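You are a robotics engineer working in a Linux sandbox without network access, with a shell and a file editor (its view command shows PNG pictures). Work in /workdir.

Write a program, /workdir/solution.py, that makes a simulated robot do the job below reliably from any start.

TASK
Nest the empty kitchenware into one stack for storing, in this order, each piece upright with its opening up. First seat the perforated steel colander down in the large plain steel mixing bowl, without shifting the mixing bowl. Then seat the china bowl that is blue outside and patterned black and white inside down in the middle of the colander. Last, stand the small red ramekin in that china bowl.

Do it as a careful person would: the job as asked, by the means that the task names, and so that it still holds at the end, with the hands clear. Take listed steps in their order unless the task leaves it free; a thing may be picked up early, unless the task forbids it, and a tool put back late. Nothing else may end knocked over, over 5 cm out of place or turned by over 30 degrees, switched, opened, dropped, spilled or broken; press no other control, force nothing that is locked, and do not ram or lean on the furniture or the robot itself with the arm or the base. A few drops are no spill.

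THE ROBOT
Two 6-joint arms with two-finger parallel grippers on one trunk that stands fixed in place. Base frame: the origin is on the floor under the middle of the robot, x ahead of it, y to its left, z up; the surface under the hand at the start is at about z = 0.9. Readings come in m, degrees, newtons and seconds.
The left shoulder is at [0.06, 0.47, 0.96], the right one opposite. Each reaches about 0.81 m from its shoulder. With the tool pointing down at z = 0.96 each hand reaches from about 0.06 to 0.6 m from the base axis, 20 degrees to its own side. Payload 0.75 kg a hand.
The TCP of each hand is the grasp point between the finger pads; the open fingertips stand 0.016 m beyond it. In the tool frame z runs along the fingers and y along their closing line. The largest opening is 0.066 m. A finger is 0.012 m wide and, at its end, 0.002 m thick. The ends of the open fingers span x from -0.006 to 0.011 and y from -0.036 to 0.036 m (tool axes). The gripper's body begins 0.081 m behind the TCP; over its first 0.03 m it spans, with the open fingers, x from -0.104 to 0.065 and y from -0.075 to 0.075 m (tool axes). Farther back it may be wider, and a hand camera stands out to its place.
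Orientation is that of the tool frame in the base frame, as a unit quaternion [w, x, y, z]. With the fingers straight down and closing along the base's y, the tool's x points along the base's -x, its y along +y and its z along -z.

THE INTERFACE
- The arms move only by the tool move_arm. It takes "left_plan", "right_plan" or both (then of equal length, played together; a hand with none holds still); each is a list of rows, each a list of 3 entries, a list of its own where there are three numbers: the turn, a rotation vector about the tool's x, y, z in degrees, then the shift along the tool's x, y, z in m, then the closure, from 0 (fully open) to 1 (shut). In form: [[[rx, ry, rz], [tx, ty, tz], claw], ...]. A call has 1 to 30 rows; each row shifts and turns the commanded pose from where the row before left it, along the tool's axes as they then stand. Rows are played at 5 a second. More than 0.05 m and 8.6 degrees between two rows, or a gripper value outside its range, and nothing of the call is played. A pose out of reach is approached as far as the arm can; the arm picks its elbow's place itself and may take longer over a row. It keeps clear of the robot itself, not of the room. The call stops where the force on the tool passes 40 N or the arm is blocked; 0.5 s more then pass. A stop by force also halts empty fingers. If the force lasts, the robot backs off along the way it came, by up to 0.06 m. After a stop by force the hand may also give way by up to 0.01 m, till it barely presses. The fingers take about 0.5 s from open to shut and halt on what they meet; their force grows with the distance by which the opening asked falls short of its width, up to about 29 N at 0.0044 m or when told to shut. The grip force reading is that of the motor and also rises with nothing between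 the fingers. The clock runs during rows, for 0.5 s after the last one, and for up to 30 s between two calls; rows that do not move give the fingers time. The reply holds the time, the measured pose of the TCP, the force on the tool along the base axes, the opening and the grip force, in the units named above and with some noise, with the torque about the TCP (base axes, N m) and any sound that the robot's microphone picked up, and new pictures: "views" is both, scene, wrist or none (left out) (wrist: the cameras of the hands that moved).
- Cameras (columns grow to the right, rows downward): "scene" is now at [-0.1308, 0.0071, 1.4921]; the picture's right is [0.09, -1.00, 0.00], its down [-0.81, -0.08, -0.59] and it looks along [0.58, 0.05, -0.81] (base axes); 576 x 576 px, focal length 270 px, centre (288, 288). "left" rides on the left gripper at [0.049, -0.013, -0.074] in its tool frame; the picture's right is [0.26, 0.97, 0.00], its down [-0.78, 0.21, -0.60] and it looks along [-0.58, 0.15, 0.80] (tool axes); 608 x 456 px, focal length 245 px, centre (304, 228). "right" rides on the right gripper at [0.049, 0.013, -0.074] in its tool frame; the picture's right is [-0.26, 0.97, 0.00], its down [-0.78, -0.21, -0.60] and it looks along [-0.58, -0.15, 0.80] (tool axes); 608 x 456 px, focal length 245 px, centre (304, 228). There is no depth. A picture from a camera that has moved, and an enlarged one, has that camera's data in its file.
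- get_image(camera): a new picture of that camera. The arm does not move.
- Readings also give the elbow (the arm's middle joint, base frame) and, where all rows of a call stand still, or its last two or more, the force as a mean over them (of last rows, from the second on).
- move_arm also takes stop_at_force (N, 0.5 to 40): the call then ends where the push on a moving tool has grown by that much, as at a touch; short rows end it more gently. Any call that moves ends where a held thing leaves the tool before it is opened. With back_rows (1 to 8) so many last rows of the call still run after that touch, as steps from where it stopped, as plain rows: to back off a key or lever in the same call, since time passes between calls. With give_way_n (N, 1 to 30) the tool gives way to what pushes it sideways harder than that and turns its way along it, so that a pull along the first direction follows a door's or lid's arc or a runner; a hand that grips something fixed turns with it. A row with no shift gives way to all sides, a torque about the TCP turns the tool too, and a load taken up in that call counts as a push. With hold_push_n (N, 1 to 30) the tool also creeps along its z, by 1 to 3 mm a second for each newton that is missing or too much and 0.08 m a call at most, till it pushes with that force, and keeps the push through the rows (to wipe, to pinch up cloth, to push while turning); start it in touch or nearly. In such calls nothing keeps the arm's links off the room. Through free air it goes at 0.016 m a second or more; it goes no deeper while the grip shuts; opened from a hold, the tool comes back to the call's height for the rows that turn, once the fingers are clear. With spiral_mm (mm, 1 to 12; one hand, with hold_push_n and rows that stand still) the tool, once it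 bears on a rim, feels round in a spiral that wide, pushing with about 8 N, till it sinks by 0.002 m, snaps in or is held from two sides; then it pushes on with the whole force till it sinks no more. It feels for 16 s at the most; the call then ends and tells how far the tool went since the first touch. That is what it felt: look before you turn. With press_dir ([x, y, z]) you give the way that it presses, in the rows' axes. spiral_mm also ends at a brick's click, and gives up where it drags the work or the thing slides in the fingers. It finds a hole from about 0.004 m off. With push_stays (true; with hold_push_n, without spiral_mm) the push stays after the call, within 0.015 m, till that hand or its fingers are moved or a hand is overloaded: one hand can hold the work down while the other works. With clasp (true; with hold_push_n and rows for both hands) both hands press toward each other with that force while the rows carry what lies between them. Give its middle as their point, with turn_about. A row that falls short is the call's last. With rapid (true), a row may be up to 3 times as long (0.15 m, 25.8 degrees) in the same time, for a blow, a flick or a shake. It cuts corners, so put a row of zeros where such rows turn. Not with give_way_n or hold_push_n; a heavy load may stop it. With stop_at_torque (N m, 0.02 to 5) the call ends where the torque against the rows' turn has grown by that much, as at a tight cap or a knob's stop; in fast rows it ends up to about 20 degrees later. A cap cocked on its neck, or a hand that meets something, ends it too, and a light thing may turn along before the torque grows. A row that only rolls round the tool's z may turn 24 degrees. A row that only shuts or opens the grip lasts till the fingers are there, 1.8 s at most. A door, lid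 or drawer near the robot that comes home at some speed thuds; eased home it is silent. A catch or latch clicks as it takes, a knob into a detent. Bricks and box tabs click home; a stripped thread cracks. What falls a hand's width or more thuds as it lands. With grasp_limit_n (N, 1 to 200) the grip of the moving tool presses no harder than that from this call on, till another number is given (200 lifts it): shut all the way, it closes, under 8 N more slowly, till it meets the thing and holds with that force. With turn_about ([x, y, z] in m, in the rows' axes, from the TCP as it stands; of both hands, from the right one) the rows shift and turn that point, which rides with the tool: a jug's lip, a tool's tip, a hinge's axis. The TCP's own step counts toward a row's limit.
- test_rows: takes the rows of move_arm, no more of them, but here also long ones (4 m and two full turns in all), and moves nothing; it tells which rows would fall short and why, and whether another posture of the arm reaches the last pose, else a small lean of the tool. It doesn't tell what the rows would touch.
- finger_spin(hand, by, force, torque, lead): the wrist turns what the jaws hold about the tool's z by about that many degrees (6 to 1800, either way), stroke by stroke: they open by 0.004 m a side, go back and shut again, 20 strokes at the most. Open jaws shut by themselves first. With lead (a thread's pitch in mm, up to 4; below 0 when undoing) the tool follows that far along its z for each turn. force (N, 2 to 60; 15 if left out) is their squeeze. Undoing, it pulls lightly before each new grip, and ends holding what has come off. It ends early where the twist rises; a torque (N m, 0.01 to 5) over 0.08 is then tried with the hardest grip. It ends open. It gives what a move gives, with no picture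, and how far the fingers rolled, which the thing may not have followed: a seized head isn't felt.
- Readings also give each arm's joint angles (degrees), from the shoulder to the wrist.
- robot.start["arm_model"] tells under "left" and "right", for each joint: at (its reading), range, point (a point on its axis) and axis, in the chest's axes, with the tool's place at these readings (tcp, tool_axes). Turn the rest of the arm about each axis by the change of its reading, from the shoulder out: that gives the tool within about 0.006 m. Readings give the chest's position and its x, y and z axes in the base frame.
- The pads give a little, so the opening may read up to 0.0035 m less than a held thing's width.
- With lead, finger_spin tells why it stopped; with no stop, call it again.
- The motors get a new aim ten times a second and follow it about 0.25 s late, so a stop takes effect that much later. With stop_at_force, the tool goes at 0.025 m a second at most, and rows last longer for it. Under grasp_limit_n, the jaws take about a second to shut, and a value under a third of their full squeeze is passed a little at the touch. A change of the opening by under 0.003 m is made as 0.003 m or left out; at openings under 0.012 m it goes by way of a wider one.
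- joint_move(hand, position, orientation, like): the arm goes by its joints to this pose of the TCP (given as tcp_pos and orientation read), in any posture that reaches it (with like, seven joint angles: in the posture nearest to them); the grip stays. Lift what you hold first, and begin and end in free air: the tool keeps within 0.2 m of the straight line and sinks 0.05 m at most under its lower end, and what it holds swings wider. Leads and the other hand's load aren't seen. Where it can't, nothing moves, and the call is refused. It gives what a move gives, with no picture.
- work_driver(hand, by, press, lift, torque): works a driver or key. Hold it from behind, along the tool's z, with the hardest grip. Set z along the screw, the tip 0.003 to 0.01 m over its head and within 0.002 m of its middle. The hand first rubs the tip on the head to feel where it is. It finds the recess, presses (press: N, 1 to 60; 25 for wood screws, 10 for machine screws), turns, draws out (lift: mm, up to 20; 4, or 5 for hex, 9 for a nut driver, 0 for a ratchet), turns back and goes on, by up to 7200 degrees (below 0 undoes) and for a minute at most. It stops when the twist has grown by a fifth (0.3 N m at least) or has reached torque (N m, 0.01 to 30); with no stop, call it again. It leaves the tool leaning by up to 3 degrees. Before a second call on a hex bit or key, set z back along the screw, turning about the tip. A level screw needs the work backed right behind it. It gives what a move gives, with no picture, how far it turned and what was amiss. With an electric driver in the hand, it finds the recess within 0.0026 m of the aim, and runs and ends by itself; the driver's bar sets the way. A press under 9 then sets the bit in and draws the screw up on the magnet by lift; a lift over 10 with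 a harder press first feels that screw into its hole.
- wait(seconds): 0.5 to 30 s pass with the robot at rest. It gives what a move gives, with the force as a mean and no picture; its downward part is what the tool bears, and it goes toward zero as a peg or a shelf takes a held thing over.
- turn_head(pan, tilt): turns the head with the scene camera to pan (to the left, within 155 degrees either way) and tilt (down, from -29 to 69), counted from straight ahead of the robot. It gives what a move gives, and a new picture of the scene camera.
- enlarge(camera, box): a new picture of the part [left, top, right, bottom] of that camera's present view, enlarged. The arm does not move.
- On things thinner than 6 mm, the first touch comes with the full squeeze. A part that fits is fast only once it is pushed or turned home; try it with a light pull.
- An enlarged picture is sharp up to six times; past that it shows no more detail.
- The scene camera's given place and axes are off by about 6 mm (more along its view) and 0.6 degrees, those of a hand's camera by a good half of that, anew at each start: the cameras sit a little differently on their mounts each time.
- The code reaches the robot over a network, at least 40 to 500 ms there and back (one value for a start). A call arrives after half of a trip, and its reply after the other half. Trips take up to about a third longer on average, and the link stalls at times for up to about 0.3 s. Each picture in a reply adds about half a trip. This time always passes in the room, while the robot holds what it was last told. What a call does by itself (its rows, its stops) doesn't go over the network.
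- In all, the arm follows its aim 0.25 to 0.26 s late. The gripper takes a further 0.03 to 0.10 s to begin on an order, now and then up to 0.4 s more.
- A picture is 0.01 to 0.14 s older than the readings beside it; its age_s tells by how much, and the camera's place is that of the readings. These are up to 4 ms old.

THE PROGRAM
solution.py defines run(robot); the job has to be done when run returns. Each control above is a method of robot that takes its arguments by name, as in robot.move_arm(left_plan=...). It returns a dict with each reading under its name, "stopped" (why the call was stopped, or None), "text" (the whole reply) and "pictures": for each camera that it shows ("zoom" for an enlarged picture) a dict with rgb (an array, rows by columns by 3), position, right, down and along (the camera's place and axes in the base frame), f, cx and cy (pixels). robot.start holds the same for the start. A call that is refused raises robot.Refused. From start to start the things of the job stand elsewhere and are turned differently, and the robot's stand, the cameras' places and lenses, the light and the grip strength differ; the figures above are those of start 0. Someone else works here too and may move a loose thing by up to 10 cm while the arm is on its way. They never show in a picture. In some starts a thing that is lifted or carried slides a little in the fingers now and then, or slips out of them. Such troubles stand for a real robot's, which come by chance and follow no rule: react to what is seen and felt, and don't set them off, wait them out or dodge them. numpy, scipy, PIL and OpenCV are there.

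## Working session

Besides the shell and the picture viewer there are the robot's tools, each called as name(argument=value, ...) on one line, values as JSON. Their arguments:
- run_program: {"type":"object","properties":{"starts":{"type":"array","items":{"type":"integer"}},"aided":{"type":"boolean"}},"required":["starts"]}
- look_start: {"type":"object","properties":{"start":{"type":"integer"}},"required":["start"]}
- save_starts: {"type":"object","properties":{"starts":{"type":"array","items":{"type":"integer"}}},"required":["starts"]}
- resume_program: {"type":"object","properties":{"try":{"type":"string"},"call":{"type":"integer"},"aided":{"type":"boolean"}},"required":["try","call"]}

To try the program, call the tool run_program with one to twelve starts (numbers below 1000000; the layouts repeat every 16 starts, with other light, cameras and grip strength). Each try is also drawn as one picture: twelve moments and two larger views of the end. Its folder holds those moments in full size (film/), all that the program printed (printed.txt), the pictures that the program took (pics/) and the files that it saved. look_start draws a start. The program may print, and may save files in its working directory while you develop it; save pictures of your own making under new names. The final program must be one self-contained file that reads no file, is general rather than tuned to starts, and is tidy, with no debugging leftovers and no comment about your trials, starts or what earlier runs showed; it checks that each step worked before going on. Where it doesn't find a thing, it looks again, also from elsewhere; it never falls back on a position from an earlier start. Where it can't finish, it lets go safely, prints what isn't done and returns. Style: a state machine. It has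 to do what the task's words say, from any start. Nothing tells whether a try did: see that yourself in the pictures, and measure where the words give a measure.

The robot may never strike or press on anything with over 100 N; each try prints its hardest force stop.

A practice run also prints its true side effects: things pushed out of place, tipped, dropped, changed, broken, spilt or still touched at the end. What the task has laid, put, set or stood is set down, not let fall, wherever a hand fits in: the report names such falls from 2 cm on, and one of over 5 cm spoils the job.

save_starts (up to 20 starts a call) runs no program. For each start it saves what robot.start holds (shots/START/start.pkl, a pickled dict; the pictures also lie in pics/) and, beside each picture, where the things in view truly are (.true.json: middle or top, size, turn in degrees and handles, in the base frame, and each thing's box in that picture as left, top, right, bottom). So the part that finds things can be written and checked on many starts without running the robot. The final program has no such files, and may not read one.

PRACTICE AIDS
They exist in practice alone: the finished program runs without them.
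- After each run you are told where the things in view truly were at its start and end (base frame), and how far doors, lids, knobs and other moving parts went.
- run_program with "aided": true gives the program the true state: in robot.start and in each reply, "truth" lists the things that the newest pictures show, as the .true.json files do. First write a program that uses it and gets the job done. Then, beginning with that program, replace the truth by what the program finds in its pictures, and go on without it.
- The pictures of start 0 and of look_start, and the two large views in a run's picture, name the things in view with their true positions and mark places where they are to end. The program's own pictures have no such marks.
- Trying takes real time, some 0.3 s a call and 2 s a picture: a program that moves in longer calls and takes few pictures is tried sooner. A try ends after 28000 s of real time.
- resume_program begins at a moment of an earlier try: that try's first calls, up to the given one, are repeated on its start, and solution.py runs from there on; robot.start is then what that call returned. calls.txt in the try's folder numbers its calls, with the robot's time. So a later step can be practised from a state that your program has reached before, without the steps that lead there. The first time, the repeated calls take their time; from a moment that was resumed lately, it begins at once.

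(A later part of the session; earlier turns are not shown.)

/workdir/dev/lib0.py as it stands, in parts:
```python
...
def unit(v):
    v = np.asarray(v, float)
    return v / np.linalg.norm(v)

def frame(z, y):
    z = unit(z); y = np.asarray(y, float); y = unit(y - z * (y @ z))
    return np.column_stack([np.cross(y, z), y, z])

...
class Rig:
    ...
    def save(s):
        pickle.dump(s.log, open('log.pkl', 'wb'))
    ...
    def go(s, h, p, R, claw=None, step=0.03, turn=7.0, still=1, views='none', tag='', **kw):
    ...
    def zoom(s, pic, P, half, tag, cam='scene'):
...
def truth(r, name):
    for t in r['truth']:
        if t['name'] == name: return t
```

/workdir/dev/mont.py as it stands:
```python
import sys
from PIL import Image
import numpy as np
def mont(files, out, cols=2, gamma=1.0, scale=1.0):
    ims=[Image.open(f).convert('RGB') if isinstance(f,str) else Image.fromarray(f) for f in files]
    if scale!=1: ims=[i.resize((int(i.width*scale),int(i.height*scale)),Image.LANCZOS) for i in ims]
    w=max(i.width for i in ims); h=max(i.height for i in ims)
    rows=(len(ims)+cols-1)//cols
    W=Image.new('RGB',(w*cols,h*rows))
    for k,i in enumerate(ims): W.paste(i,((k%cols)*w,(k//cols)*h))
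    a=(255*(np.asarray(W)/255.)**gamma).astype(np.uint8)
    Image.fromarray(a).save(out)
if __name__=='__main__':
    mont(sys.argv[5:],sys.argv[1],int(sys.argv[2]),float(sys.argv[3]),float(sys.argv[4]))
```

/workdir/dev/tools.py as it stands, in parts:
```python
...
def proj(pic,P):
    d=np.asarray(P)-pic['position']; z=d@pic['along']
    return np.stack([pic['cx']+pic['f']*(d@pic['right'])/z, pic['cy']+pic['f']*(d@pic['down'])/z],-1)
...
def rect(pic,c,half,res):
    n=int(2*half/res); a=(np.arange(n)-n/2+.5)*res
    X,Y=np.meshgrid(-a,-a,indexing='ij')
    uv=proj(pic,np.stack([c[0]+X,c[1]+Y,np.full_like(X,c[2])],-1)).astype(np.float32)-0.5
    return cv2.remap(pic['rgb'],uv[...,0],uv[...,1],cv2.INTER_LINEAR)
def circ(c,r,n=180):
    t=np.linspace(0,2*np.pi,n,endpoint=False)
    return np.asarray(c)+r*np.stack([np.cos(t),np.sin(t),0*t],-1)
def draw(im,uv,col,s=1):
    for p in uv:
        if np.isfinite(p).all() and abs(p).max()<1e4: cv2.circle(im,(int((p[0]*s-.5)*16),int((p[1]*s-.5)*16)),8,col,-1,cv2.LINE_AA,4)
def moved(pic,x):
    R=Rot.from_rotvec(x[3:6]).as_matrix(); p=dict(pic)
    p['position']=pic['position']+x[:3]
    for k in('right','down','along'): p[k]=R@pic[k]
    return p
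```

View /workdir/pics/a.png

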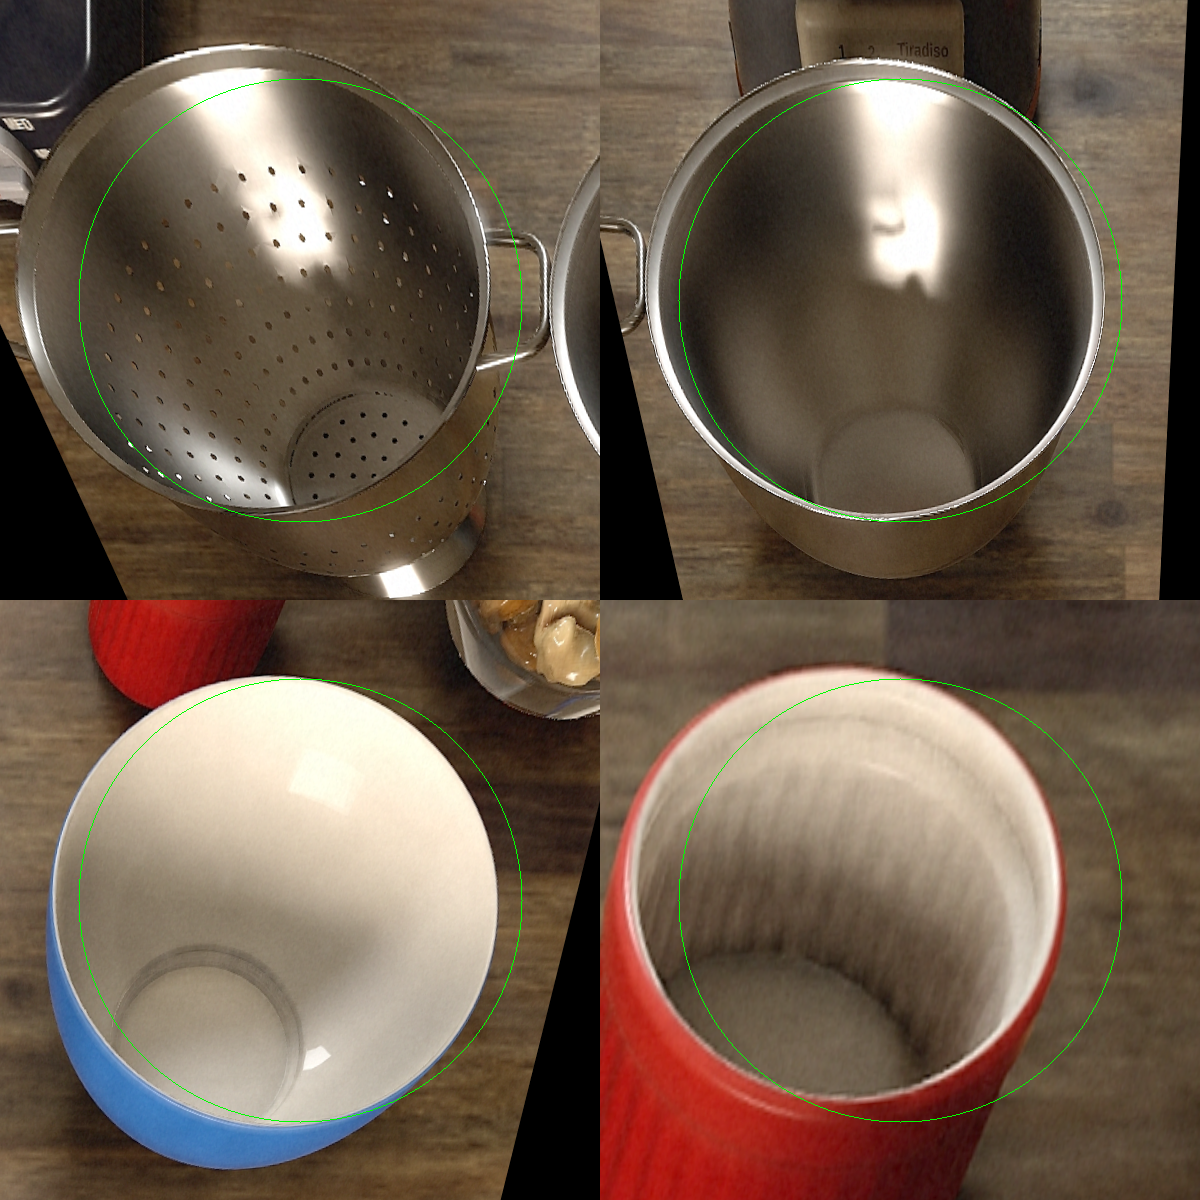

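```bash
cd /workdir/dev && cat > e2.py <<'EOF'

def side(g, h, c, dist, z, pitch, tag, half):
    S = np.array([0.06, 0.47 if h == 'left' else -0.47])
    u = unit(np.array(c[:2]) - S)
    zt = np.array([u[0] * np.cos(pitch), u[1] * np.cos(pitch), -np.sin(pitch)])
    R = frame(zt, [-u[1], u[0], 0])
    p = np.r_[S + u * dist, z]
    g.go(h, np.r_[p[:2], 1.15], R, tag=tag + '_up')
    r = g.go(h, p, R, tag=tag, views='both', still=3)
    g.zoom(r['pictures'][h], c, half, tag + '_z', cam=h)
    return p, R

def run(robot):
    g = Rig(robot)
    try:
        st = robot.start
        pic = st['pictures']['scene']
        for n, hf in (('colander', .2), ('steel mixing bowl', .17), ('serving bowl', .13), ('ramekin', .08)):
            g.zoom(pic, truth(st, n)['centre'], hf, 'z_' + n)
        p, R = side(g, 'left', [0.51, 0.28, 0.97], 0.29, 1.04, np.radians(15), 'col', 0.2)
        r = g.go('left', p + [0, 0, -0.04], R, tag='col2', views='wrist', still=3)
        g.zoom(r['pictures']['left'], [0.51, 0.28, 0.97], 0.2, 'col2_z', cam='left')
        g.go('left', p + [0, 0, 0.12], R, tag='up')
        p, R = side(g, 'right', [0.5, 0.0, 0.97], 0.38, 1.05, np.radians(15), 'mix', 0.18)
        g.go('right', p + [0, 0, 0.1], R, tag='up')
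        p, R = side(g, 'right', [0.444, -0.284, 0.94], 0.28, 1.0, np.radians(15), 'china', 0.14)
        g.go('right', p + [0, 0, 0.12], R, tag='up')
    finally:
        g.save()
EOF
cat lib0.py e2.py > ../solution.py
```

```text
(no output)
```

run_program(starts=[14], aided=true)

```text
start 14: the program ran to its end; ended at 27 s after 18 calls; force stops 0; side effects: none; picture: runs/003_start14/film.png
truly, at the start (base frame, m): colander middle [0.51, 0.28, 0.962], turned -90.0 degrees; steel mixing bowl middle [0.5, 0.0, 0.962], turned -90.0 degrees; serving bowl middle [0.444, -0.284, 0.937], turned 2.0 degrees; ramekin middle [0.647, -0.232, 0.923], turned -31.0 degrees; hot plate knob middle [0.67, 0.487, 0.942], turned to -90.0 degrees (shut -90.0, open 90.0); pork rind middle [0.681, -0.476, 0.957], turned -104.0 degrees; pork rind middle [0.681, -0.485, 0.939], turned -68.0 degrees
truly, at the end (base frame, m): colander middle [0.51, 0.28, 0.962], turned -90.0 degrees; steel mixing bowl middle [0.5, 0.0, 0.962], turned -90.0 degrees; serving bowl middle [0.444, -0.284, 0.937], turned 2.0 degrees; ramekin middle [0.647, -0.232, 0.923], turned -31.0 degrees; pork rind middle [0.681, -0.476, 0.957], turned -104.0 degrees; hot plate knob middle [0.67, 0.487, 0.942], turned to -90.0 degrees (shut -90.0, open 90.0); pork rind middle [0.708, -0.417, 0.948], turned -142.0 degrees; pork rind middle [0.7, -0.529, 0.95], turned -49.0 degrees
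truly, parts that move: hot plate knob turns from -90 (shut) to 90 (open) degrees: -90 at the start, -90 to -90 on the way, -90 at the end; left table drawer slides from 0 (shut) to 340 (open) mm: 0 at the start, 0 to 0 on the way, 0 at the end; middle table drawer slides from 0 (shut) to 340 (open) mm: 0 at the start, 0 to 0 on the way, 0 at the end; blender pulse button slides from 0 (shut) to 3 (open) mm: -0 at the start, -0 to -0 on the way, -0 at the end; blender speed dial turns from -60 (shut) to 60 (open) degrees: -60 at the start, -60 to -60 on the way, -60 at the end; right table drawer slides from 0 (shut) to 340 (open) mm: 0 at the start, 0 to 0 on the way, 0 at the end
z_colander [121, 226, 263, 368] (576, 576, 3) 1206.3 677.4 251.5
z_steel mixing bowl [230, 239, 353, 362] (576, 576, 3) 1392.6 271.6 229.5
z_serving bowl [349, 274, 446, 371] (576, 576, 3) 1765.9 -362.2 83.1
z_ramekin [339, 255, 388, 305] (576, 576, 3) 3425.9 -581.8 380.2
col_up left cmd [0.3272 0.3572 1.15  ] err [ 1.9376  0.0019 -2.    ] rot [0.7 0.4 0.4] F [7.6, -1.5, 8.1] T [0.13, 0.44, 0.01] gap 0.0659 0.0 None t 4.5
col left cmd [0.3272 0.3572 1.04  ] err [-0.2624  0.5019  4.4   ] rot [ 0.1 -0.5  0.1] F [-2.3, 1.2, 9.7] T [0.12, 0.46, 0.0] gap 0.0659 0.0 None t 6.6
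col_z [109, 0, 506, 281] (456, 608, 3) 374.7 298.6 349.2
col2 left cmd [0.3272 0.3572 1.    ] err [ 1.9376 -1.7981  2.    ] rot [ 0.  -0.3 -0.1] F [-0.2, -2.1, 8.4] T [0.09, 0.37, 0.06] gap 0.0659 0.1 None t 8.9
col2_z [110, 0, 488, 316] (456, 608, 3) 353.0 311.2 329.0
up left cmd [0.3272 0.3572 1.16  ] err [ 1.2376 -0.9981 -9.2   ] rot [0.7 0.5 0.1] F [0.7, -2.2, -9.7] T [-0.11, -0.4, -0.03] gap 0.0659 0.1 None t 11.6
mix_up right cmd [ 0.3197 -0.1926  1.15  ] err [ 0.0988 -1.7081  4.4   ] rot [-0.3 -0.6 -0.2] F [-1.1, -0.4, 7.4] T [-0.42, 0.22, 0.01] gap 0.0659 0.1 None t 15.1
mix right cmd [ 0.3197 -0.1926  1.05  ] err [-0.1012 -0.1081  3.1   ] rot [-0.1 -0.3  0.2] F [-1.4, 0.3, 8.5] T [-0.31, 0.34, -0.04] gap 0.0659 0.0 None t 17.3
mix_z [156, 0, 447, 228] (456, 608, 3) 489.3 309.0 456.0
up right cmd [ 0.3197 -0.1926  1.15  ] err [  0.2988   2.3919 -11.7   ] rot [-1.5  0.8  0.3] F [2.4, 3.5, -10.3] T [0.28, -0.35, 0.01] gap 0.0659 0.1 None t 19.4
china_up right cmd [ 0.312  -0.3479  1.15  ] err [0.8052 1.24   0.8   ] rot [-0.3 -0.1 -0. ] F [9.5, 3.6, 4.7] T [0.27, -0.32, 0.03] gap 0.0659 0.1 None t 21.6
china right cmd [ 0.312  -0.3479  1.    ] err [-0.8948  0.34    4.4   ] rot [-0.1 -0.5 -0.3] F [-4.7, -2.0, 11.2] T [-0.11, 0.47, -0.03] gap 0.0659 0.1 None t 24.1
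china_z [126, 0, 466, 254] (456, 608, 3) 437.5 318.3 407.7
up right cmd [ 0.312  -0.3479  1.12  ] err [-0.4948  0.54   -9.5   ] rot [-0.7  1.   0. ] F [5.0, 2.8, -10.3] T [0.09, -0.39, 0.03] gap 0.0659 0.0 None t 26.4
```

```bash
cd /workdir/dev; cat > t2.py <<'EOF'
from tools import *
L={d['tag']:d for d in pickle.load(open('/workdir/runs/003_start14/log.pkl','rb'))}
obj={'col_z':[.51,.28],'col2_z':[.51,.28],'mix_z':[.5,0],'china_z':[.444,-.284]}
ims=[]
for k,c in obj.items():
    pic=L[k]['pictures']['zoom']
    u=np.r_[c-pic['position'][:2],0]; print(k,pic['position'],np.linalg.norm(u)); u/=np.linalg.norm(u); s=np.cross(u,[0,0,1])
    res=0.0005
    A,B=np.meshgrid(np.arange(-.18,.18,res),np.arange(1.09,.84,-res))
    P=np.r_[c,0]+A[...,None]*s+B[...,None]*np.array([0,0,1.])
    uv=proj(pic,P).astype(np.float32)-.5
    im=cv2.remap(pic['rgb'],uv[...,0],uv[...,1],cv2.INTER_CUBIC)
    ims.append(im)
mont(ims,'/workdir/pics/a.png',2,0.7)
EOF
python3 t2.py
```

```text
col_z [0.2451 0.3786 1.0149] 0.2826552139975486
col2_z [0.2472 0.3768 0.9728] 0.28006085053073737
mix_z [ 0.2536 -0.2448  1.0247] 0.34733269353747853
china_z [ 0.2304 -0.3716  0.9754] 0.23086515544793676
```

View /workdir/pics/a.png

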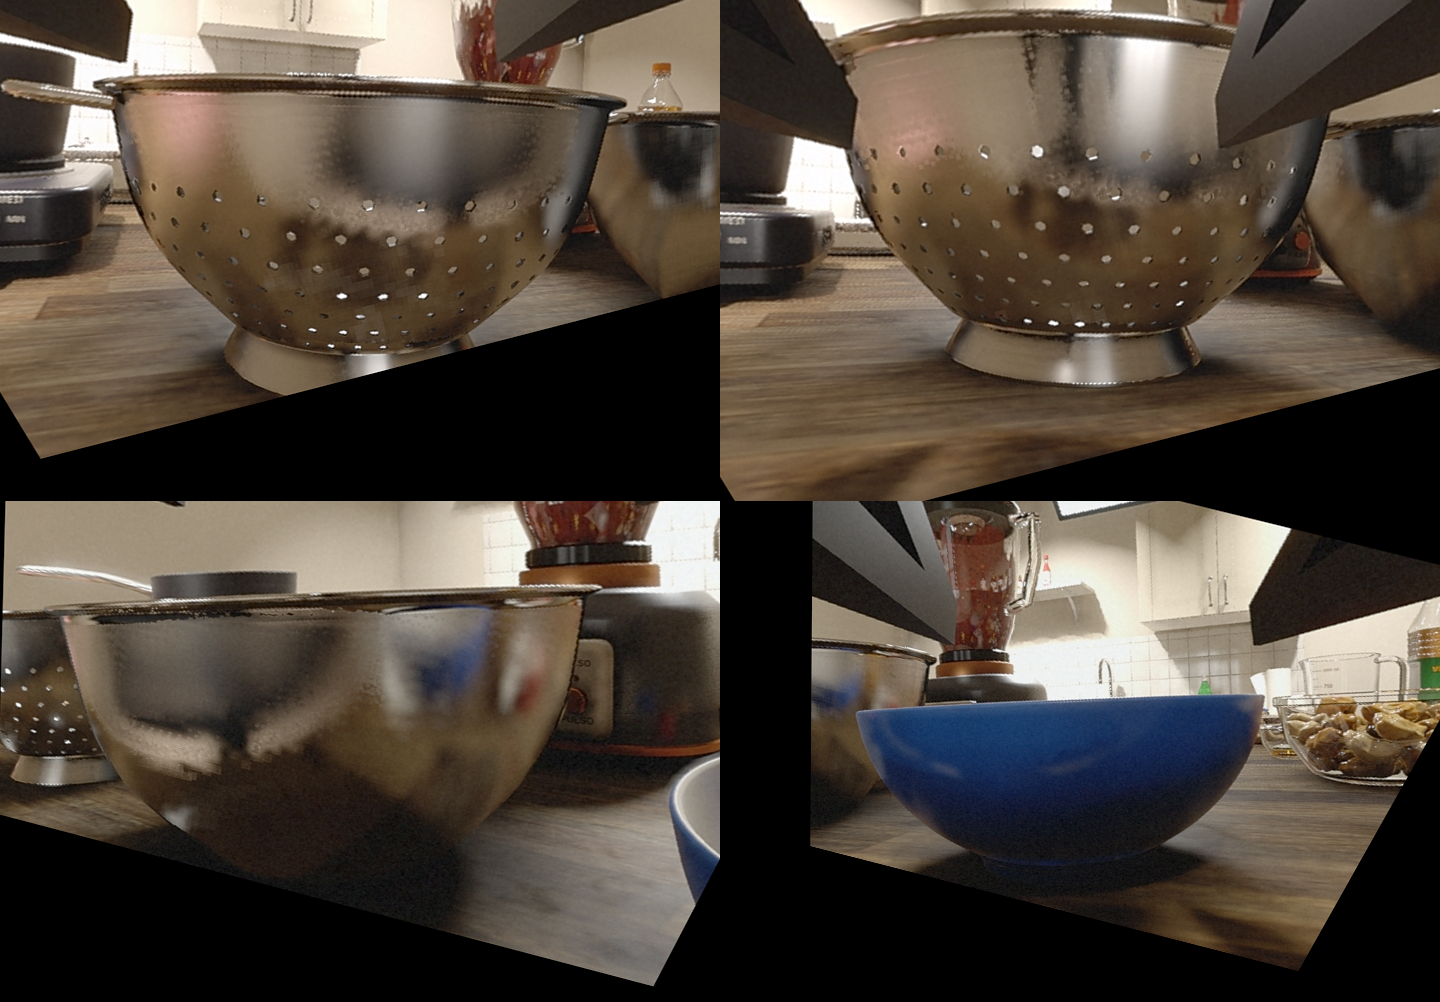

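```bash
cd /workdir/dev; cat > t3.py <<'EOF'
from tools import *
from scipy.optimize import least_squares
from scipy.interpolate import PchipInterpolator as PI
from scipy.spatial import cKDTree
L={d['tag']:d for d in pickle.load(open('/workdir/runs/003_start14/log.pkl','rb'))}
def silh(pic,c,prof,n=200):
    z=np.linspace(prof[0,1],prof[-1,1],n); f=PI(prof[:,1],prof[:,0]); r=f(z); dr=f.derivative()(z)
    o=pic['position']-np.r_[c,0.9]; D=np.hypot(o[0],o[1]); a0=np.arctan2(o[1],o[0])
    cs=(r+dr*(o[2]-z))/D; ok=abs(cs)<1
    out=[]
    for s in(1,-1):
        a=a0+s*np.arccos(cs[ok]); out.append(np.stack([c[0]+r[ok]*np.cos(a),c[1]+r[ok]*np.sin(a),0.9+z[ok]],-1))
    return np.concatenate(out)
data={
'col_z':([.51,.28],(0,0),[(93,82),(627,103)],[(607,113),(600,150),(588,195),(570,235),(545,272),(510,308),(470,340),(112,108),(118,140),(130,178),(150,222),(175,262),(205,298),(237,326)],0.1245,[.022,.04,.06,.085,.118],[.052,.078,.094,.106,.113]),
'mix_z':([.5,0],(0,501),[(45,612),(601,588)],[(586,600),(579,650),(566,698),(548,740),(520,782),(480,822),(63,625),(76,668),(95,712),(120,757),(152,800),(190,835)],0.124,[.01,.03,.055,.085,.118],[.06,.085,.103,.115,.122]),
'china_z':([.444,-.284],(720,501),[(856,712),(1262,697)],[(860,730),(872,762),(895,797),(925,825),(965,850),(1260,715),(1250,748),(1228,787),(1198,818),(1160,844)],0.074,[.006,.02,.036,.055,.074],[.04,.064,.079,.089,.093]),
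}
ims=[]
for k,(c,off,ends,pts,h,zs,rs) in data.items():
    pic=L[k]['pictures']['zoom']
    u=np.r_[c-pic['position'][:2],0]; u/=np.linalg.norm(u); s=np.cross(u,[0,0,1])
    def topx(p):
        p=np.array(p,float)-off
        return proj(pic,np.r_[c,0]+(-.18+p[:,:1]*.0005)*s+(1.09-p[:,1:]*.0005)*np.array([0,0,1.]))
    E=topx(ends); Q=topx(pts)
    def model(x):
        p=moved(pic,np.r_[0,0,0,x[:3]]); prof=np.c_[x[4:],zs]
        o=p['position'][:2]-c; D=np.linalg.norm(o); a0=np.arctan2(o[1],o[0]); a=a0+np.array([-1,1])*np.arccos(x[3]/D)
        e=proj(p,np.stack([c[0]+x[3]*np.cos(a),c[1]+x[3]*np.sin(a),[.9+h]*2],-1))
        return p,e,proj(p,silh(p,c,prof,1500))
    def res(x):
        p,e,S=model(x)
        return np.r_[(e-E).ravel(),cKDTree(S).query(Q)[0],(x[4:]-rs)*100]
    o=least_squares(res,np.r_[0,0,0,rs[-1]+.005,rs],diff_step=None,x_scale=.01,jac='3-point')
    print(k,'rot',np.degrees(o.x[:3]),'rim',o.x[3],'prof',np.c_[zs,o.x[4:]].tolist(),np.abs(o.fun).max())
    p,e,S=model(o.x)
    im=cv2.resize((255*(pic['rgb']/255)**.6).astype(np.uint8),None,fx=1.4,fy=1.4,interpolation=cv2.INTER_CUBIC)
    draw(im,S[::30],(0,255,0),1.4); draw(im,proj(p,circ(np.r_[c,.9+h],o.x[3],90)),(255,0,0),1.4)
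    draw(im,proj(p,circ(np.r_[c,.9],{'col_z':.06,'mix_z':.05,'china_z':.04}[k],60)),(255,255,0),1.4)
    ims.append(im)
mont(ims,'/workdir/pics/a.png',2,1)
EOF
python3 t3.py
```

```text
col_z rot [-0.4814  3.7675  0.0937] rim 0.12019020411009211 prof [[0.022, 0.06541214157361425], [0.04, 0.08423527266959582], [0.06, 0.09582065403272884], [0.085, 0.10681122032745827], [0.118, 0.11261706157998935]] 5.35389321163333
mix_z rot [-0.1189  3.924  -2.4554] rim 0.12899287568949186 prof [[0.01, 0.06266150534888161], [0.03, 0.08525168288009963], [0.055, 0.10207906273586952], [0.085, 0.1146903879391482], [0.118, 0.1224287880690219]] 1.7367529048173063
china_z rot [ 0.6351  4.2073 -2.1609] rim 0.09270514922239653 prof [[0.006, 0.04445000577281631], [0.02, 0.06435854579793586], [0.036, 0.07905029396715836], [0.055, 0.08864650712529593], [0.074, 0.09285390269391872]] 0.8150601996609926
```

View /workdir/pics/a.png

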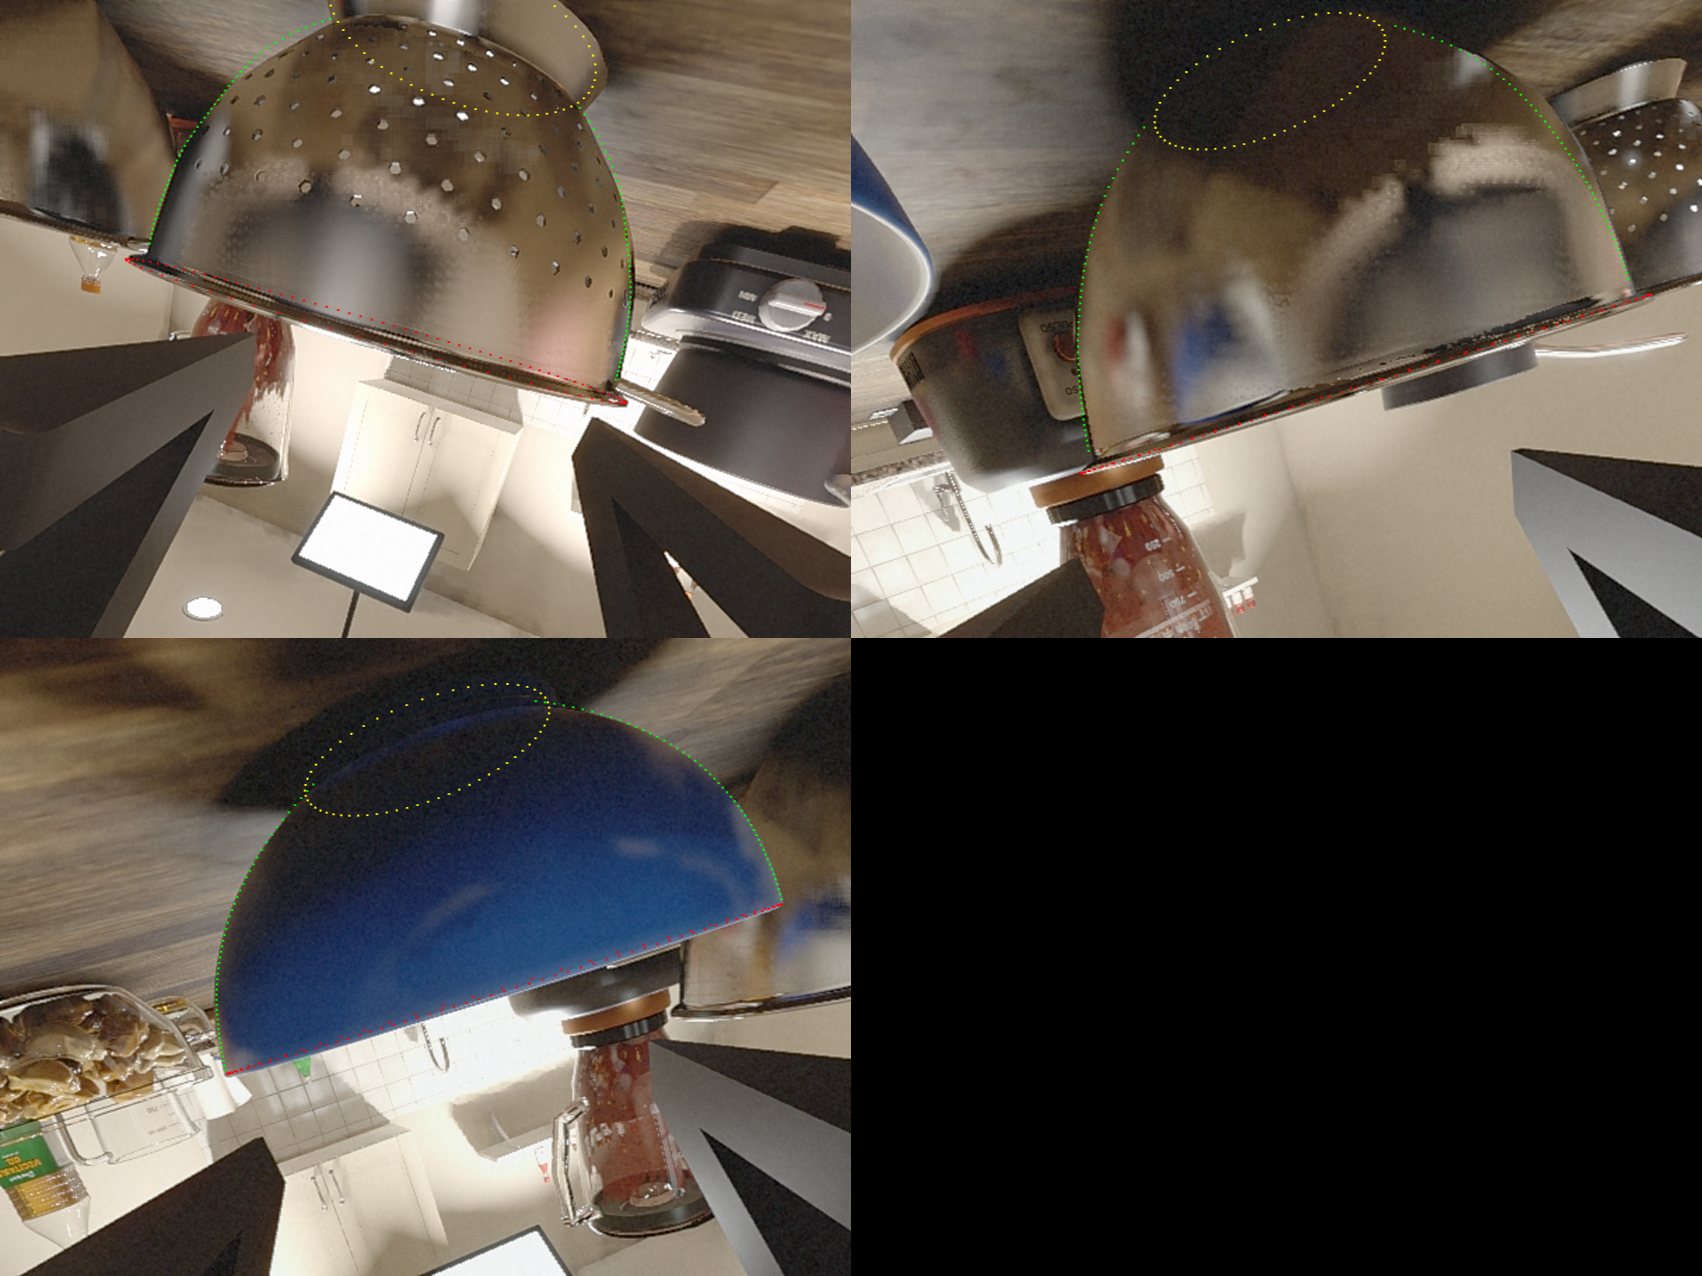

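```bash
cd /workdir/dev; cat > t4.py <<'EOF'
from tools import *
from scipy.optimize import least_squares
# polar strips around the rims
def strip(pic,c,r,w=.02,res=.0004,n=360):
    t=np.linspace(0,2*np.pi,n,endpoint=False); rr=r+np.arange(w,-w,-res)
    P=np.asarray(c)+np.stack([rr[:,None]*np.cos(t),rr[:,None]*np.sin(t),0*rr[:,None]*t],-1)
    uv=proj(pic,P).astype(np.float32)-.5
    return cv2.remap(pic['rgb'],uv[...,0],uv[...,1],cv2.INTER_LINEAR)
def circfit(pic,c,r):
    # brute force circle in the rectified plane
    res=.0005; half=r*1.5
    im=cv2.GaussianBlur(np.log(rect(pic,c,half,res).astype(np.float32)+12),(0,0),1.2)
    gx=cv2.Sobel(im,cv2.CV_32F,1,0); gy=cv2.Sobel(im,cv2.CV_32F,0,1)
    t=np.linspace(0,2*np.pi,180,endpoint=False); n=im.shape[0]/2-.5
    def sc(x):
        u=(n+x[:,0:1]+x[:,2:3]*np.cos(t)).astype(np.float32); v=(n+x[:,1:2]+x[:,2:3]*np.sin(t)).astype(np.float32)
        g=cv2.remap(gx,u,v,1)*np.cos(t)[:,None]+cv2.remap(gy,u,v,1)*np.sin(t)[:,None]
        return np.tanh(np.linalg.norm(g,axis=-1)/.8).mean(1)
    out=[]
    for R in np.arange(r/res*.9,r/res*1.1,1):
        X=np.array([(a,b,R) for a in range(-50,51,2) for b in range(-50,51,2)],float); s=sc(X); x=X[s.argmax()]
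        X=x+np.array([(a,b,0) for a in np.arange(-2,2.1,.5) for b in np.arange(-2,2.1,.5)]); s=sc(X)
        out.append((*X[s.argmax()],s.max()))
    out=np.array(out)
    pk=[i for i in range(1,len(out)-1) if out[i,3]>=out[i-1,3] and out[i,3]>=out[i+1,3]]
    pk=sorted(pk,key=lambda i:-out[i,3])[:3]
    return [(c[0]-out[i,1]*res,c[1]-out[i,0]*res,out[i,2]*res,out[i,3]) for i in pk]
ims=[]
for run,obj in (('002_start0',{'z_col':([.41,.33,1.025],.12),'z_mix':([.4,.05,1.025],.13),'z_china':([.4,-.253,.975],.094),'z_ram':([.607,-.244,.946],.045)}),
 ('003_start14',{'z_colander':([.51,.28,1.025],.12),'z_steel mixing bowl':([.5,0,1.025],.13),'z_serving bowl':([.444,-.284,.975],.094),'z_ramekin':([.647,-.232,.946],.045)})):
    L={d['tag']:d for d in pickle.load(open(f'/workdir/runs/{run}/log.pkl','rb'))}
    for k,(c,r) in obj.items():
        pic=L[k]['pictures']['zoom']
        f=circfit(pic,c,r); print(k,[(np.round((np.array(g[:3])-[c[0],c[1],r])*1000,1).tolist(),round(g[3],2)) for g in f])
        g=f[0]
        ims.append(strip(pic,[g[0],g[1],c[2]],g[2],n=720))
mont(ims,'/workdir/pics/a.png',2,.8)
EOF
python3 t4.py
```

```text
z_col [([8.7, 23.7, 4.5], np.float64(0.77)), ([9.2, 25.0, 3.5], np.float64(0.74)), ([2.7, 23.0, -1.5], np.float64(0.72))]
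z_mix [([5.2, 15.8, 1.5], np.float64(0.89)), ([3.2, 13.5, 2.5], np.float64(0.89)), ([-2.2, 15.2, -3.0], np.float64(0.87))]
z_china [([-1.7, 10.8, -0.4], np.float64(0.96)), ([1.2, 1.5, 6.6], np.float64(0.53))]
z_ram [([1.8, 11.8, -1.5], np.float64(1.0))]
z_colander [([-6.5, 5.2, 0.5], np.float64(0.92)), ([-11.2, 4.0, -7.5], np.float64(0.92)), ([-13.0, 4.2, -6.0], np.float64(0.81))]
z_steel mixing bowl [([-11.7, 5.0, -8.5], np.float64(0.97)), ([-7.7, 4.8, -0.5], np.float64(0.92)), ([-9.0, 4.5, -1.5], np.float64(0.91))]
z_serving bowl [([-6.5, 6.2, -1.9], np.float64(1.0)), ([-3.2, 2.2, 2.1], np.float64(0.61)), ([-6.7, -5.0, 7.1], np.float64(0.56))]
z_ramekin [([-7.5, 8.0, -2.0], np.float64(0.99))]
```

View /workdir/pics/a.png

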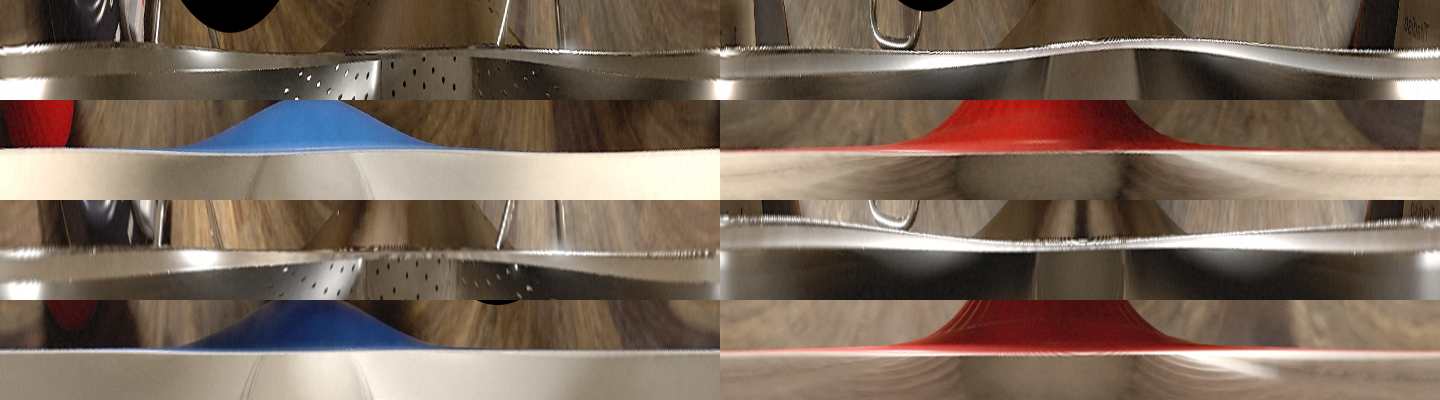

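```bash
cd /workdir/dev && cat > e3.py <<'EOF'

UP = np.array([0, 0, 1.0])
def grip_pose(h, c, az, r_tip, z_tip, tau):
    u = np.array([np.cos(az), np.sin(az), 0])
    zt = -np.cos(tau) * UP - np.sin(tau) * u
    R = frame(zt, u if h == 'right' else -u)
    tip = np.r_[c[:2], z_tip] + r_tip * u
    return tip - 0.016 * zt, R

def show(r, names):
    for n in names:
        t = truth(r, n)
        if t: print('    ', n, t['centre'], 'yaw', t['yaw'], 'tilt', t['tilt'], t['foot_top_z'])

def az_to(h, c):
    return np.arctan2((0.47 if h == 'left' else -0.47) - c[1], 0.06 - c[0])

def run(robot):
    g = Rig(robot)
    try:
        st = robot.start
        pic = st['pictures']['scene']
        for h, name, rt, zt, tau in (('left', 'colander', 0.109, 0.997, 14), ('right', 'serving bowl', 0.088, 0.953, 15)):
            c = np.array(truth(st, name)['centre'])
            p, R = grip_pose(h, c, az_to(h, c), rt, zt, np.radians(tau))
            r = g.go(h, p - 0.09 * R[:, 2], R, claw=0.2, tag=h + '_pre', views='both', still=2)
            r = g.go(h, p, R, step=0.015, tag=h + '_at', views='both', still=2)
            g.zoom(pic, c, 0.2, h + '_at_z')
            r = g.go(h, p, R, claw=1.0, tag=h + '_shut', views='both', still=5)
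            show(r, [name, 'steel mixing bowl'])
            g.zoom(pic, c, 0.2, h + '_shut_z')
            r = g.go(h, p + [0, 0, 0.08], R, step=0.01, tag=h + '_lift', views='both', still=3)
            show(r, [name, 'steel mixing bowl'])
            g.zoom(pic, c + [0, 0, .07], 0.2, h + '_lift_z')
            r = g.go(h, p + [0, 0, 0.08], R, tag=h + '_hold', views='scene', still=25)
            show(r, [name])
            r = g.go(h, p + [0, 0, 0.002], R, step=0.01, tag=h + '_down', views='scene', still=2)
            show(r, [name])
            for cl in (0.9, 0.8, 0.7):
                r = g.go(h, p + [0, 0, 0.002], R, claw=cl, tag=h + '_open', views='scene', still=2)
            r = g.go(h, p - 0.09 * R[:, 2], R, tag=h + '_off', views='scene', still=2)
            show(r, [name])
    finally:
        g.save()
EOF
cat lib0.py e3.py > ../solution.py
```

```text
(no output)
```

run_program(starts=[7], aided=true)

```text
start 7: the program ran to its end; ended at 67 s after 26 calls; force stops 0; side effects: none; picture: runs/004_start7/film.png
truly, at the start (base frame, m): colander middle [0.46, 0.23, 0.962], turned -90.0 degrees; steel mixing bowl middle [0.398, -0.125, 0.962], turned -174.0 degrees; serving bowl middle [0.365, -0.418, 0.937], turned -7.0 degrees; ramekin middle [0.634, -0.264, 0.923], turned 123.0 degrees; hot plate knob middle [0.62, 0.437, 0.942], turned to -90.0 degrees (shut -90.0, open 90.0); tea towel middle [0.415, 0.761, 0.903], its own corners [[0.315, 0.634, 0.901], [0.321, 0.634, 0.903], [0.32, 0.642, 0.904], [0.317, 0.645, 0.907]], 26% lying open; left table drawer middle [0.499, 0.54, 0.765], slid to 0.0 (shut 0.0, open 0.34)
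truly, at the end (base frame, m): colander middle [0.459, 0.229, 0.962], turned -91.0 degrees; steel mixing bowl middle [0.398, -0.125, 0.962], turned -174.0 degrees; serving bowl middle [0.4, -0.457, 0.937], turned -8.0 degrees; ramekin middle [0.634, -0.264, 0.923], turned 123.0 degrees; pork rind middle [0.605, -0.525, 0.946], turned -72.0 degrees; pork rind middle [0.631, -0.526, 0.957], turned -104.0 degrees; pork rind middle [0.631, -0.535, 0.939], turned -68.0 degrees; pork rind middle [0.658, -0.467, 0.948], turned -142.0 degrees; pork rind middle [0.654, -0.491, 0.945], turned -147.0 degrees; pork rind middle [0.637, -0.567, 0.931], turned -36.0 degrees; pork rind middle [0.654, -0.514, 0.933], turned -166.0 degrees; right table drawer middle [0.499, -0.64, 0.765], slid to 0.0 (shut 0.0, open 0.34); pork rind middle [0.65, -0.579, 0.95], turned -49.0 degrees; left table drawer middle [0.499, 0.54, 0.765], slid to 0.0 (shut 0.0, open 0.34); large glass bowl middle [0.665, -0.525, 0.938], turned -90.0 degrees; pork rind middle [0.669, -0.53, 0.941], turned 174.0 degrees
truly, parts that move: hot plate knob turns from -90 (shut) to 90 (open) degrees: -90 at the start, -90 to -90 on the way, -90 at the end; left table drawer slides from 0 (shut) to 340 (open) mm: 0 at the start, 0 to 0 on the way, 0 at the end; blender speed dial turns from -60 (shut) to 60 (open) degrees: -60 at the start, -60 to -60 on the way, -60 at the end; middle table drawer slides from 0 (shut) to 340 (open) mm: 0 at the start, 0 to 0 on the way, 0 at the end; right table drawer slides from 0 (shut) to 340 (open) mm: 0 at the start, 0 to 0 on the way, 0 at the end
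] rot [ 1.4  1.6 -0.1] F [0.2, 0.1, -10.1] T [-0.26, -0.2, 0.0] gap 0.0197 0.1 None t 33.9
     colander [0.459, 0.229, 0.962] yaw -91.0 tilt 0 [0.9, 1.025]
right_pre right cmd [ 0.2512 -0.4374  1.0554] err [ 0.1928 -0.3993 -0.2881] rot [ 0.4  0.4 -0.3] F [9.0, 4.3, 7.9] T [-0.14, 0.39, -0.01] gap 0.053 0.1 None t 38.4
right_at right cmd [ 0.2742 -0.4335  0.9685] err [ 1.0305 -0.1142  5.1452] rot [ 0.8 -0.9 -0. ] F [-3.6, -1.4, 12.3] T [-0.15, 0.22, -0.01] gap 0.0528 0.0 None t 41.2
right_at_z [345, 182, 482, 320] (576, 576, 3) 1089.4 -235.8 442.4
right_shut right cmd [ 0.2742 -0.4335  0.9685] err [ 0.2305 -0.1142  2.0452] rot [ 0.7 -0.4  0.1] F [-1.2, 0.2, 6.2] T [-0.11, 0.41, -0.06] gap 0.0 23.8 None t 44.7
     serving bowl [0.4, -0.457, 0.937] yaw -8.0 tilt 0 [0.9, 0.975]
     steel mixing bowl [0.398, -0.125, 0.962] yaw -174.0 tilt 0 [0.9, 1.025]
right_shut_z [345, 182, 482, 320] (576, 576, 3) 1089.4 -235.8 442.4
right_lift right cmd [ 0.2742 -0.4335  1.0485] err [-0.9695 -0.4142 -5.9548] rot [0.4 0.9 0.1] F [3.8, 2.9, -9.0] T [0.03, -0.39, -0.03] gap 0.0 23.4 None t 48.7
     serving bowl [0.4, -0.457, 0.937] yaw -8.0 tilt 0 [0.9, 0.975]
     steel mixing bowl [0.398, -0.125, 0.962] yaw -174.0 tilt 0 [0.9, 1.025]
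right_lift_z [349, 159, 498, 307] (576, 576, 3) 1009.0 -235.8 500.6
right_hold right cmd [ 0.2742 -0.4335  1.0485] err [-0.8695 -0.3142 -4.0548] rot [0.5 0.6 0.1] F [4.3, 1.0, -3.5] T [0.02, -0.09, -0.03] gap 0.0 23.0 None t 55.7
     serving bowl [0.4, -0.457, 0.937] yaw -8.0 tilt 0 [0.9, 0.975]
right_down right cmd [ 0.2742 -0.4335  0.9705] err [-1.3695  0.6858  3.0452] rot [ 0.6 -0.6 -0.1] F [-0.7, -3.2, 7.8] T [-0.03, 0.41, 0.04] gap 0.0 23.5 None t 58.8
     serving bowl [0.4, -0.457, 0.937] yaw -8.0 tilt 0 [0.9, 0.975]
right_open right cmd [ 0.2742 -0.4335  0.9705] err [-1.2695  0.5858  3.0452] rot [ 0.3 -0.6  0. ] F [-2.4, -1.4, -1.3] T [0.11, -0.13, 0.02] gap 0.006 0.1 None t 61.3
right_open right cmd [ 0.2742 -0.4335  0.9705] err [-1.2695  1.3858  2.9452] rot [ 0.6 -0.6 -0.1] F [1.8, 3.1, -1.0] T [-0.06, -0.13, -0.01] gap 0.013 0.0 None t 63.0
right_open right cmd [ 0.2742 -0.4335  0.9705] err [-1.1695  1.0858  3.0452] rot [ 0.4 -0.6 -0.1] F [-2.8, 0.3, -2.5] T [0.07, -0.2, -0.03] gap 0.0199 0.1 None t 64.9
right_off right cmd [ 0.2512 -0.4374  1.0554] err [-0.8072 -0.0993 -6.4881] rot [0.1 1.  0. ] F [3.2, 2.4, -8.3] T [0.0, -0.4, -0.02] gap 0.0199 0.0 None t 67.0
     serving bowl [0.4, -0.457, 0.937] yaw -8.0 tilt 0 [0.9, 0.975]
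```

```bash
cd /workdir/dev; head -24 ../runs/004_start7/printed.txt | cut -c1-200; cat > sh.py <<'EOF'
from tools import *
import glob
def load(run):
    return pickle.load(open(glob.glob(f'/workdir/runs/{run}_*/log.pkl')[0],'rb'))
if __name__=='__main__':
    L={d['tag']:d for d in load(sys.argv[1])}
    ims=[]
    for a in sys.argv[3:]:
        t,c=(a.split(':')+['zoom'])[:2]; ims.append(L[t]['pictures'][c]['rgb'])
    mont(ims,'/workdir/pics/a.png',int(sys.argv[2]),0.7,0.8)
EOF
python3 sh.py 004 3 left_pre:left left_at:left left_lift:left left_at_z left_shut_z left_lift_z right_pre:right right_at:right right_at_z
```

```text
left_pre left cmd [0.3445 0.2993 1.0999] err [-1.044   2.0264  2.4487] rot [ 0.2 -0.4  0.4] F [-1.4, 2.2, 3.1] T [0.23, 0.25, 0.01] gap 0.053 0.1 None t 4.7
left_at left cmd [0.3632 0.2881 1.0125] err [ 0.6859 -0.0715  2.6753] rot [ 0.1 -0.5 -0.2] F [1.7, -1.2, 7.8] T [0.21, 0.28, -0.04] gap 0.053 0.2 None t 7.8
left_at_z [120, 167, 257, 304] (576, 576, 3) 1097.3 706.3 508.7
left_shut left cmd [0.3632 0.2881 1.0125] err [0.5859 0.2285 1.1753] rot [ 0.3 -0.2 -0.1] F [-2.2, 1.6, 4.1] T [-0.09, 0.09, -0.05] gap 0.0043 30.1 None t 11.2
     colander [0.461, 0.23, 0.963] yaw -90.0 tilt 0 [0.9, 1.025]
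     steel mixing bowl [0.398, -0.125, 0.962] yaw -174.0 tilt 0 [0.9, 1.025]
left_shut_z [120, 167, 257, 304] (576, 576, 3) 1097.3 706.3 508.7
left_lift left cmd [0.3632 0.2881 1.0925] err [ -1.3141   1.0285 -11.5247] rot [1.3 1.7 0.1] F [-4.6, 3.6, -13.3] T [0.09, 0.05, -0.03] gap 0.0043 30.3 None t 15.5
     colander [0.456, 0.232, 1.024] yaw -90.0 tilt 3 [0.954, 1.095]
     steel mixing bowl [0.398, -0.125, 0.962] yaw -174.0 tilt 0 [0.9, 1.025]
left_lift_z [107, 142, 255, 290] (576, 576, 3) 1015.8 704.4 568.2
left_hold left cmd [0.3632 0.2881 1.0925] err [-0.5141  0.4285 -9.4247] rot [1.1 1.4 0. ] F [-1.2, 0.0, -7.7] T [0.16, 0.09, 0.0] gap 0.0043 29.9 None t 22.5
     colander [0.457, 0.231, 1.027] yaw -90.0 tilt 2 [0.957, 1.097]
left_down left cmd [0.3632 0.2881 1.0145] err [0.1859 0.3285 0.7753] rot [0.3 0.  0. ] F [1.0, -2.4, 6.6] T [0.32, 0.37, -0.04] gap 0.0043 30.2 None t 25.6
     colander [0.459, 0.229, 0.963] yaw -91.0 tilt 0 [0.899, 1.027]
left_open left cmd [0.3632 0.2881 1.0145] err [0.0859 0.4285 0.3753] rot [ 0.3  0.  -0.1] F [1.5, 0.6, 1.3] T [-0.01, 0.12, 0.02] gap 0.0067 0.4 None t 28.1
left_open left cmd [0.3632 0.2881 1.0145] err [-0.0141  0.4285  0.3753] rot [ 0.3  0.  -0.1] F [1.5, -0.2, 0.8] T [0.1, 0.19, 0.0] gap 0.0127 0.0 None t 30.0
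left_open left cmd [0.3632 0.2881 1.0145] err [-0.0141  0.4285  0.2753] rot [ 0.3  0.  -0.1] F [0.9, -0.8, 1.7] T [0.13, 0.17, 0.01] gap 0.0197 0.1 None t 31.8
left_off left cmd [0.3445 0.2993 1.0999] err [  0.456    0.3264 -13.5513] rot [ 1.4  1.6 -0.1] F [0.2, 0.1, -10.1] T [-0.26, -0.2, 0.0] gap 0.0197 0.1 None t 33.9
     colander [0.459, 0.229, 0.962] yaw -91.0 tilt 0 [0.9, 1.025]
right_pre right cmd [ 0.2512 -0.4374  1.0554] err [ 0.1928 -0.3993 -0.2881] rot [ 0.4  0.4 -0.3] F [9.0, 4.3, 7.9] T [-0.14, 0.39, -0.01] gap 0.053 0.1 None t 38.4
right_at right cmd [ 0.2742 -0.4335  0.9685] err [ 1.0305 -0.1142  5.1452] rot [ 0.8 -0.9 -0. ] F [-3.6, -1.4, 12.3] T [-0.15, 0.22, -0.01] gap 0.0528 0.0 None t 41.2
right_at_z [345, 182, 482, 320] (576, 576, 3) 1089.4 -235.8 442.4
right_shut right cmd [ 0.2742 -0.4335  0.9685] err [ 0.2305 -0.1142  2.0452] rot [ 0.7 -0.4  0.1] F [-1.2, 0.2, 6.2] T [-0.11, 0.41, -0.06] gap 0.0 23.8 None t 44.7
```

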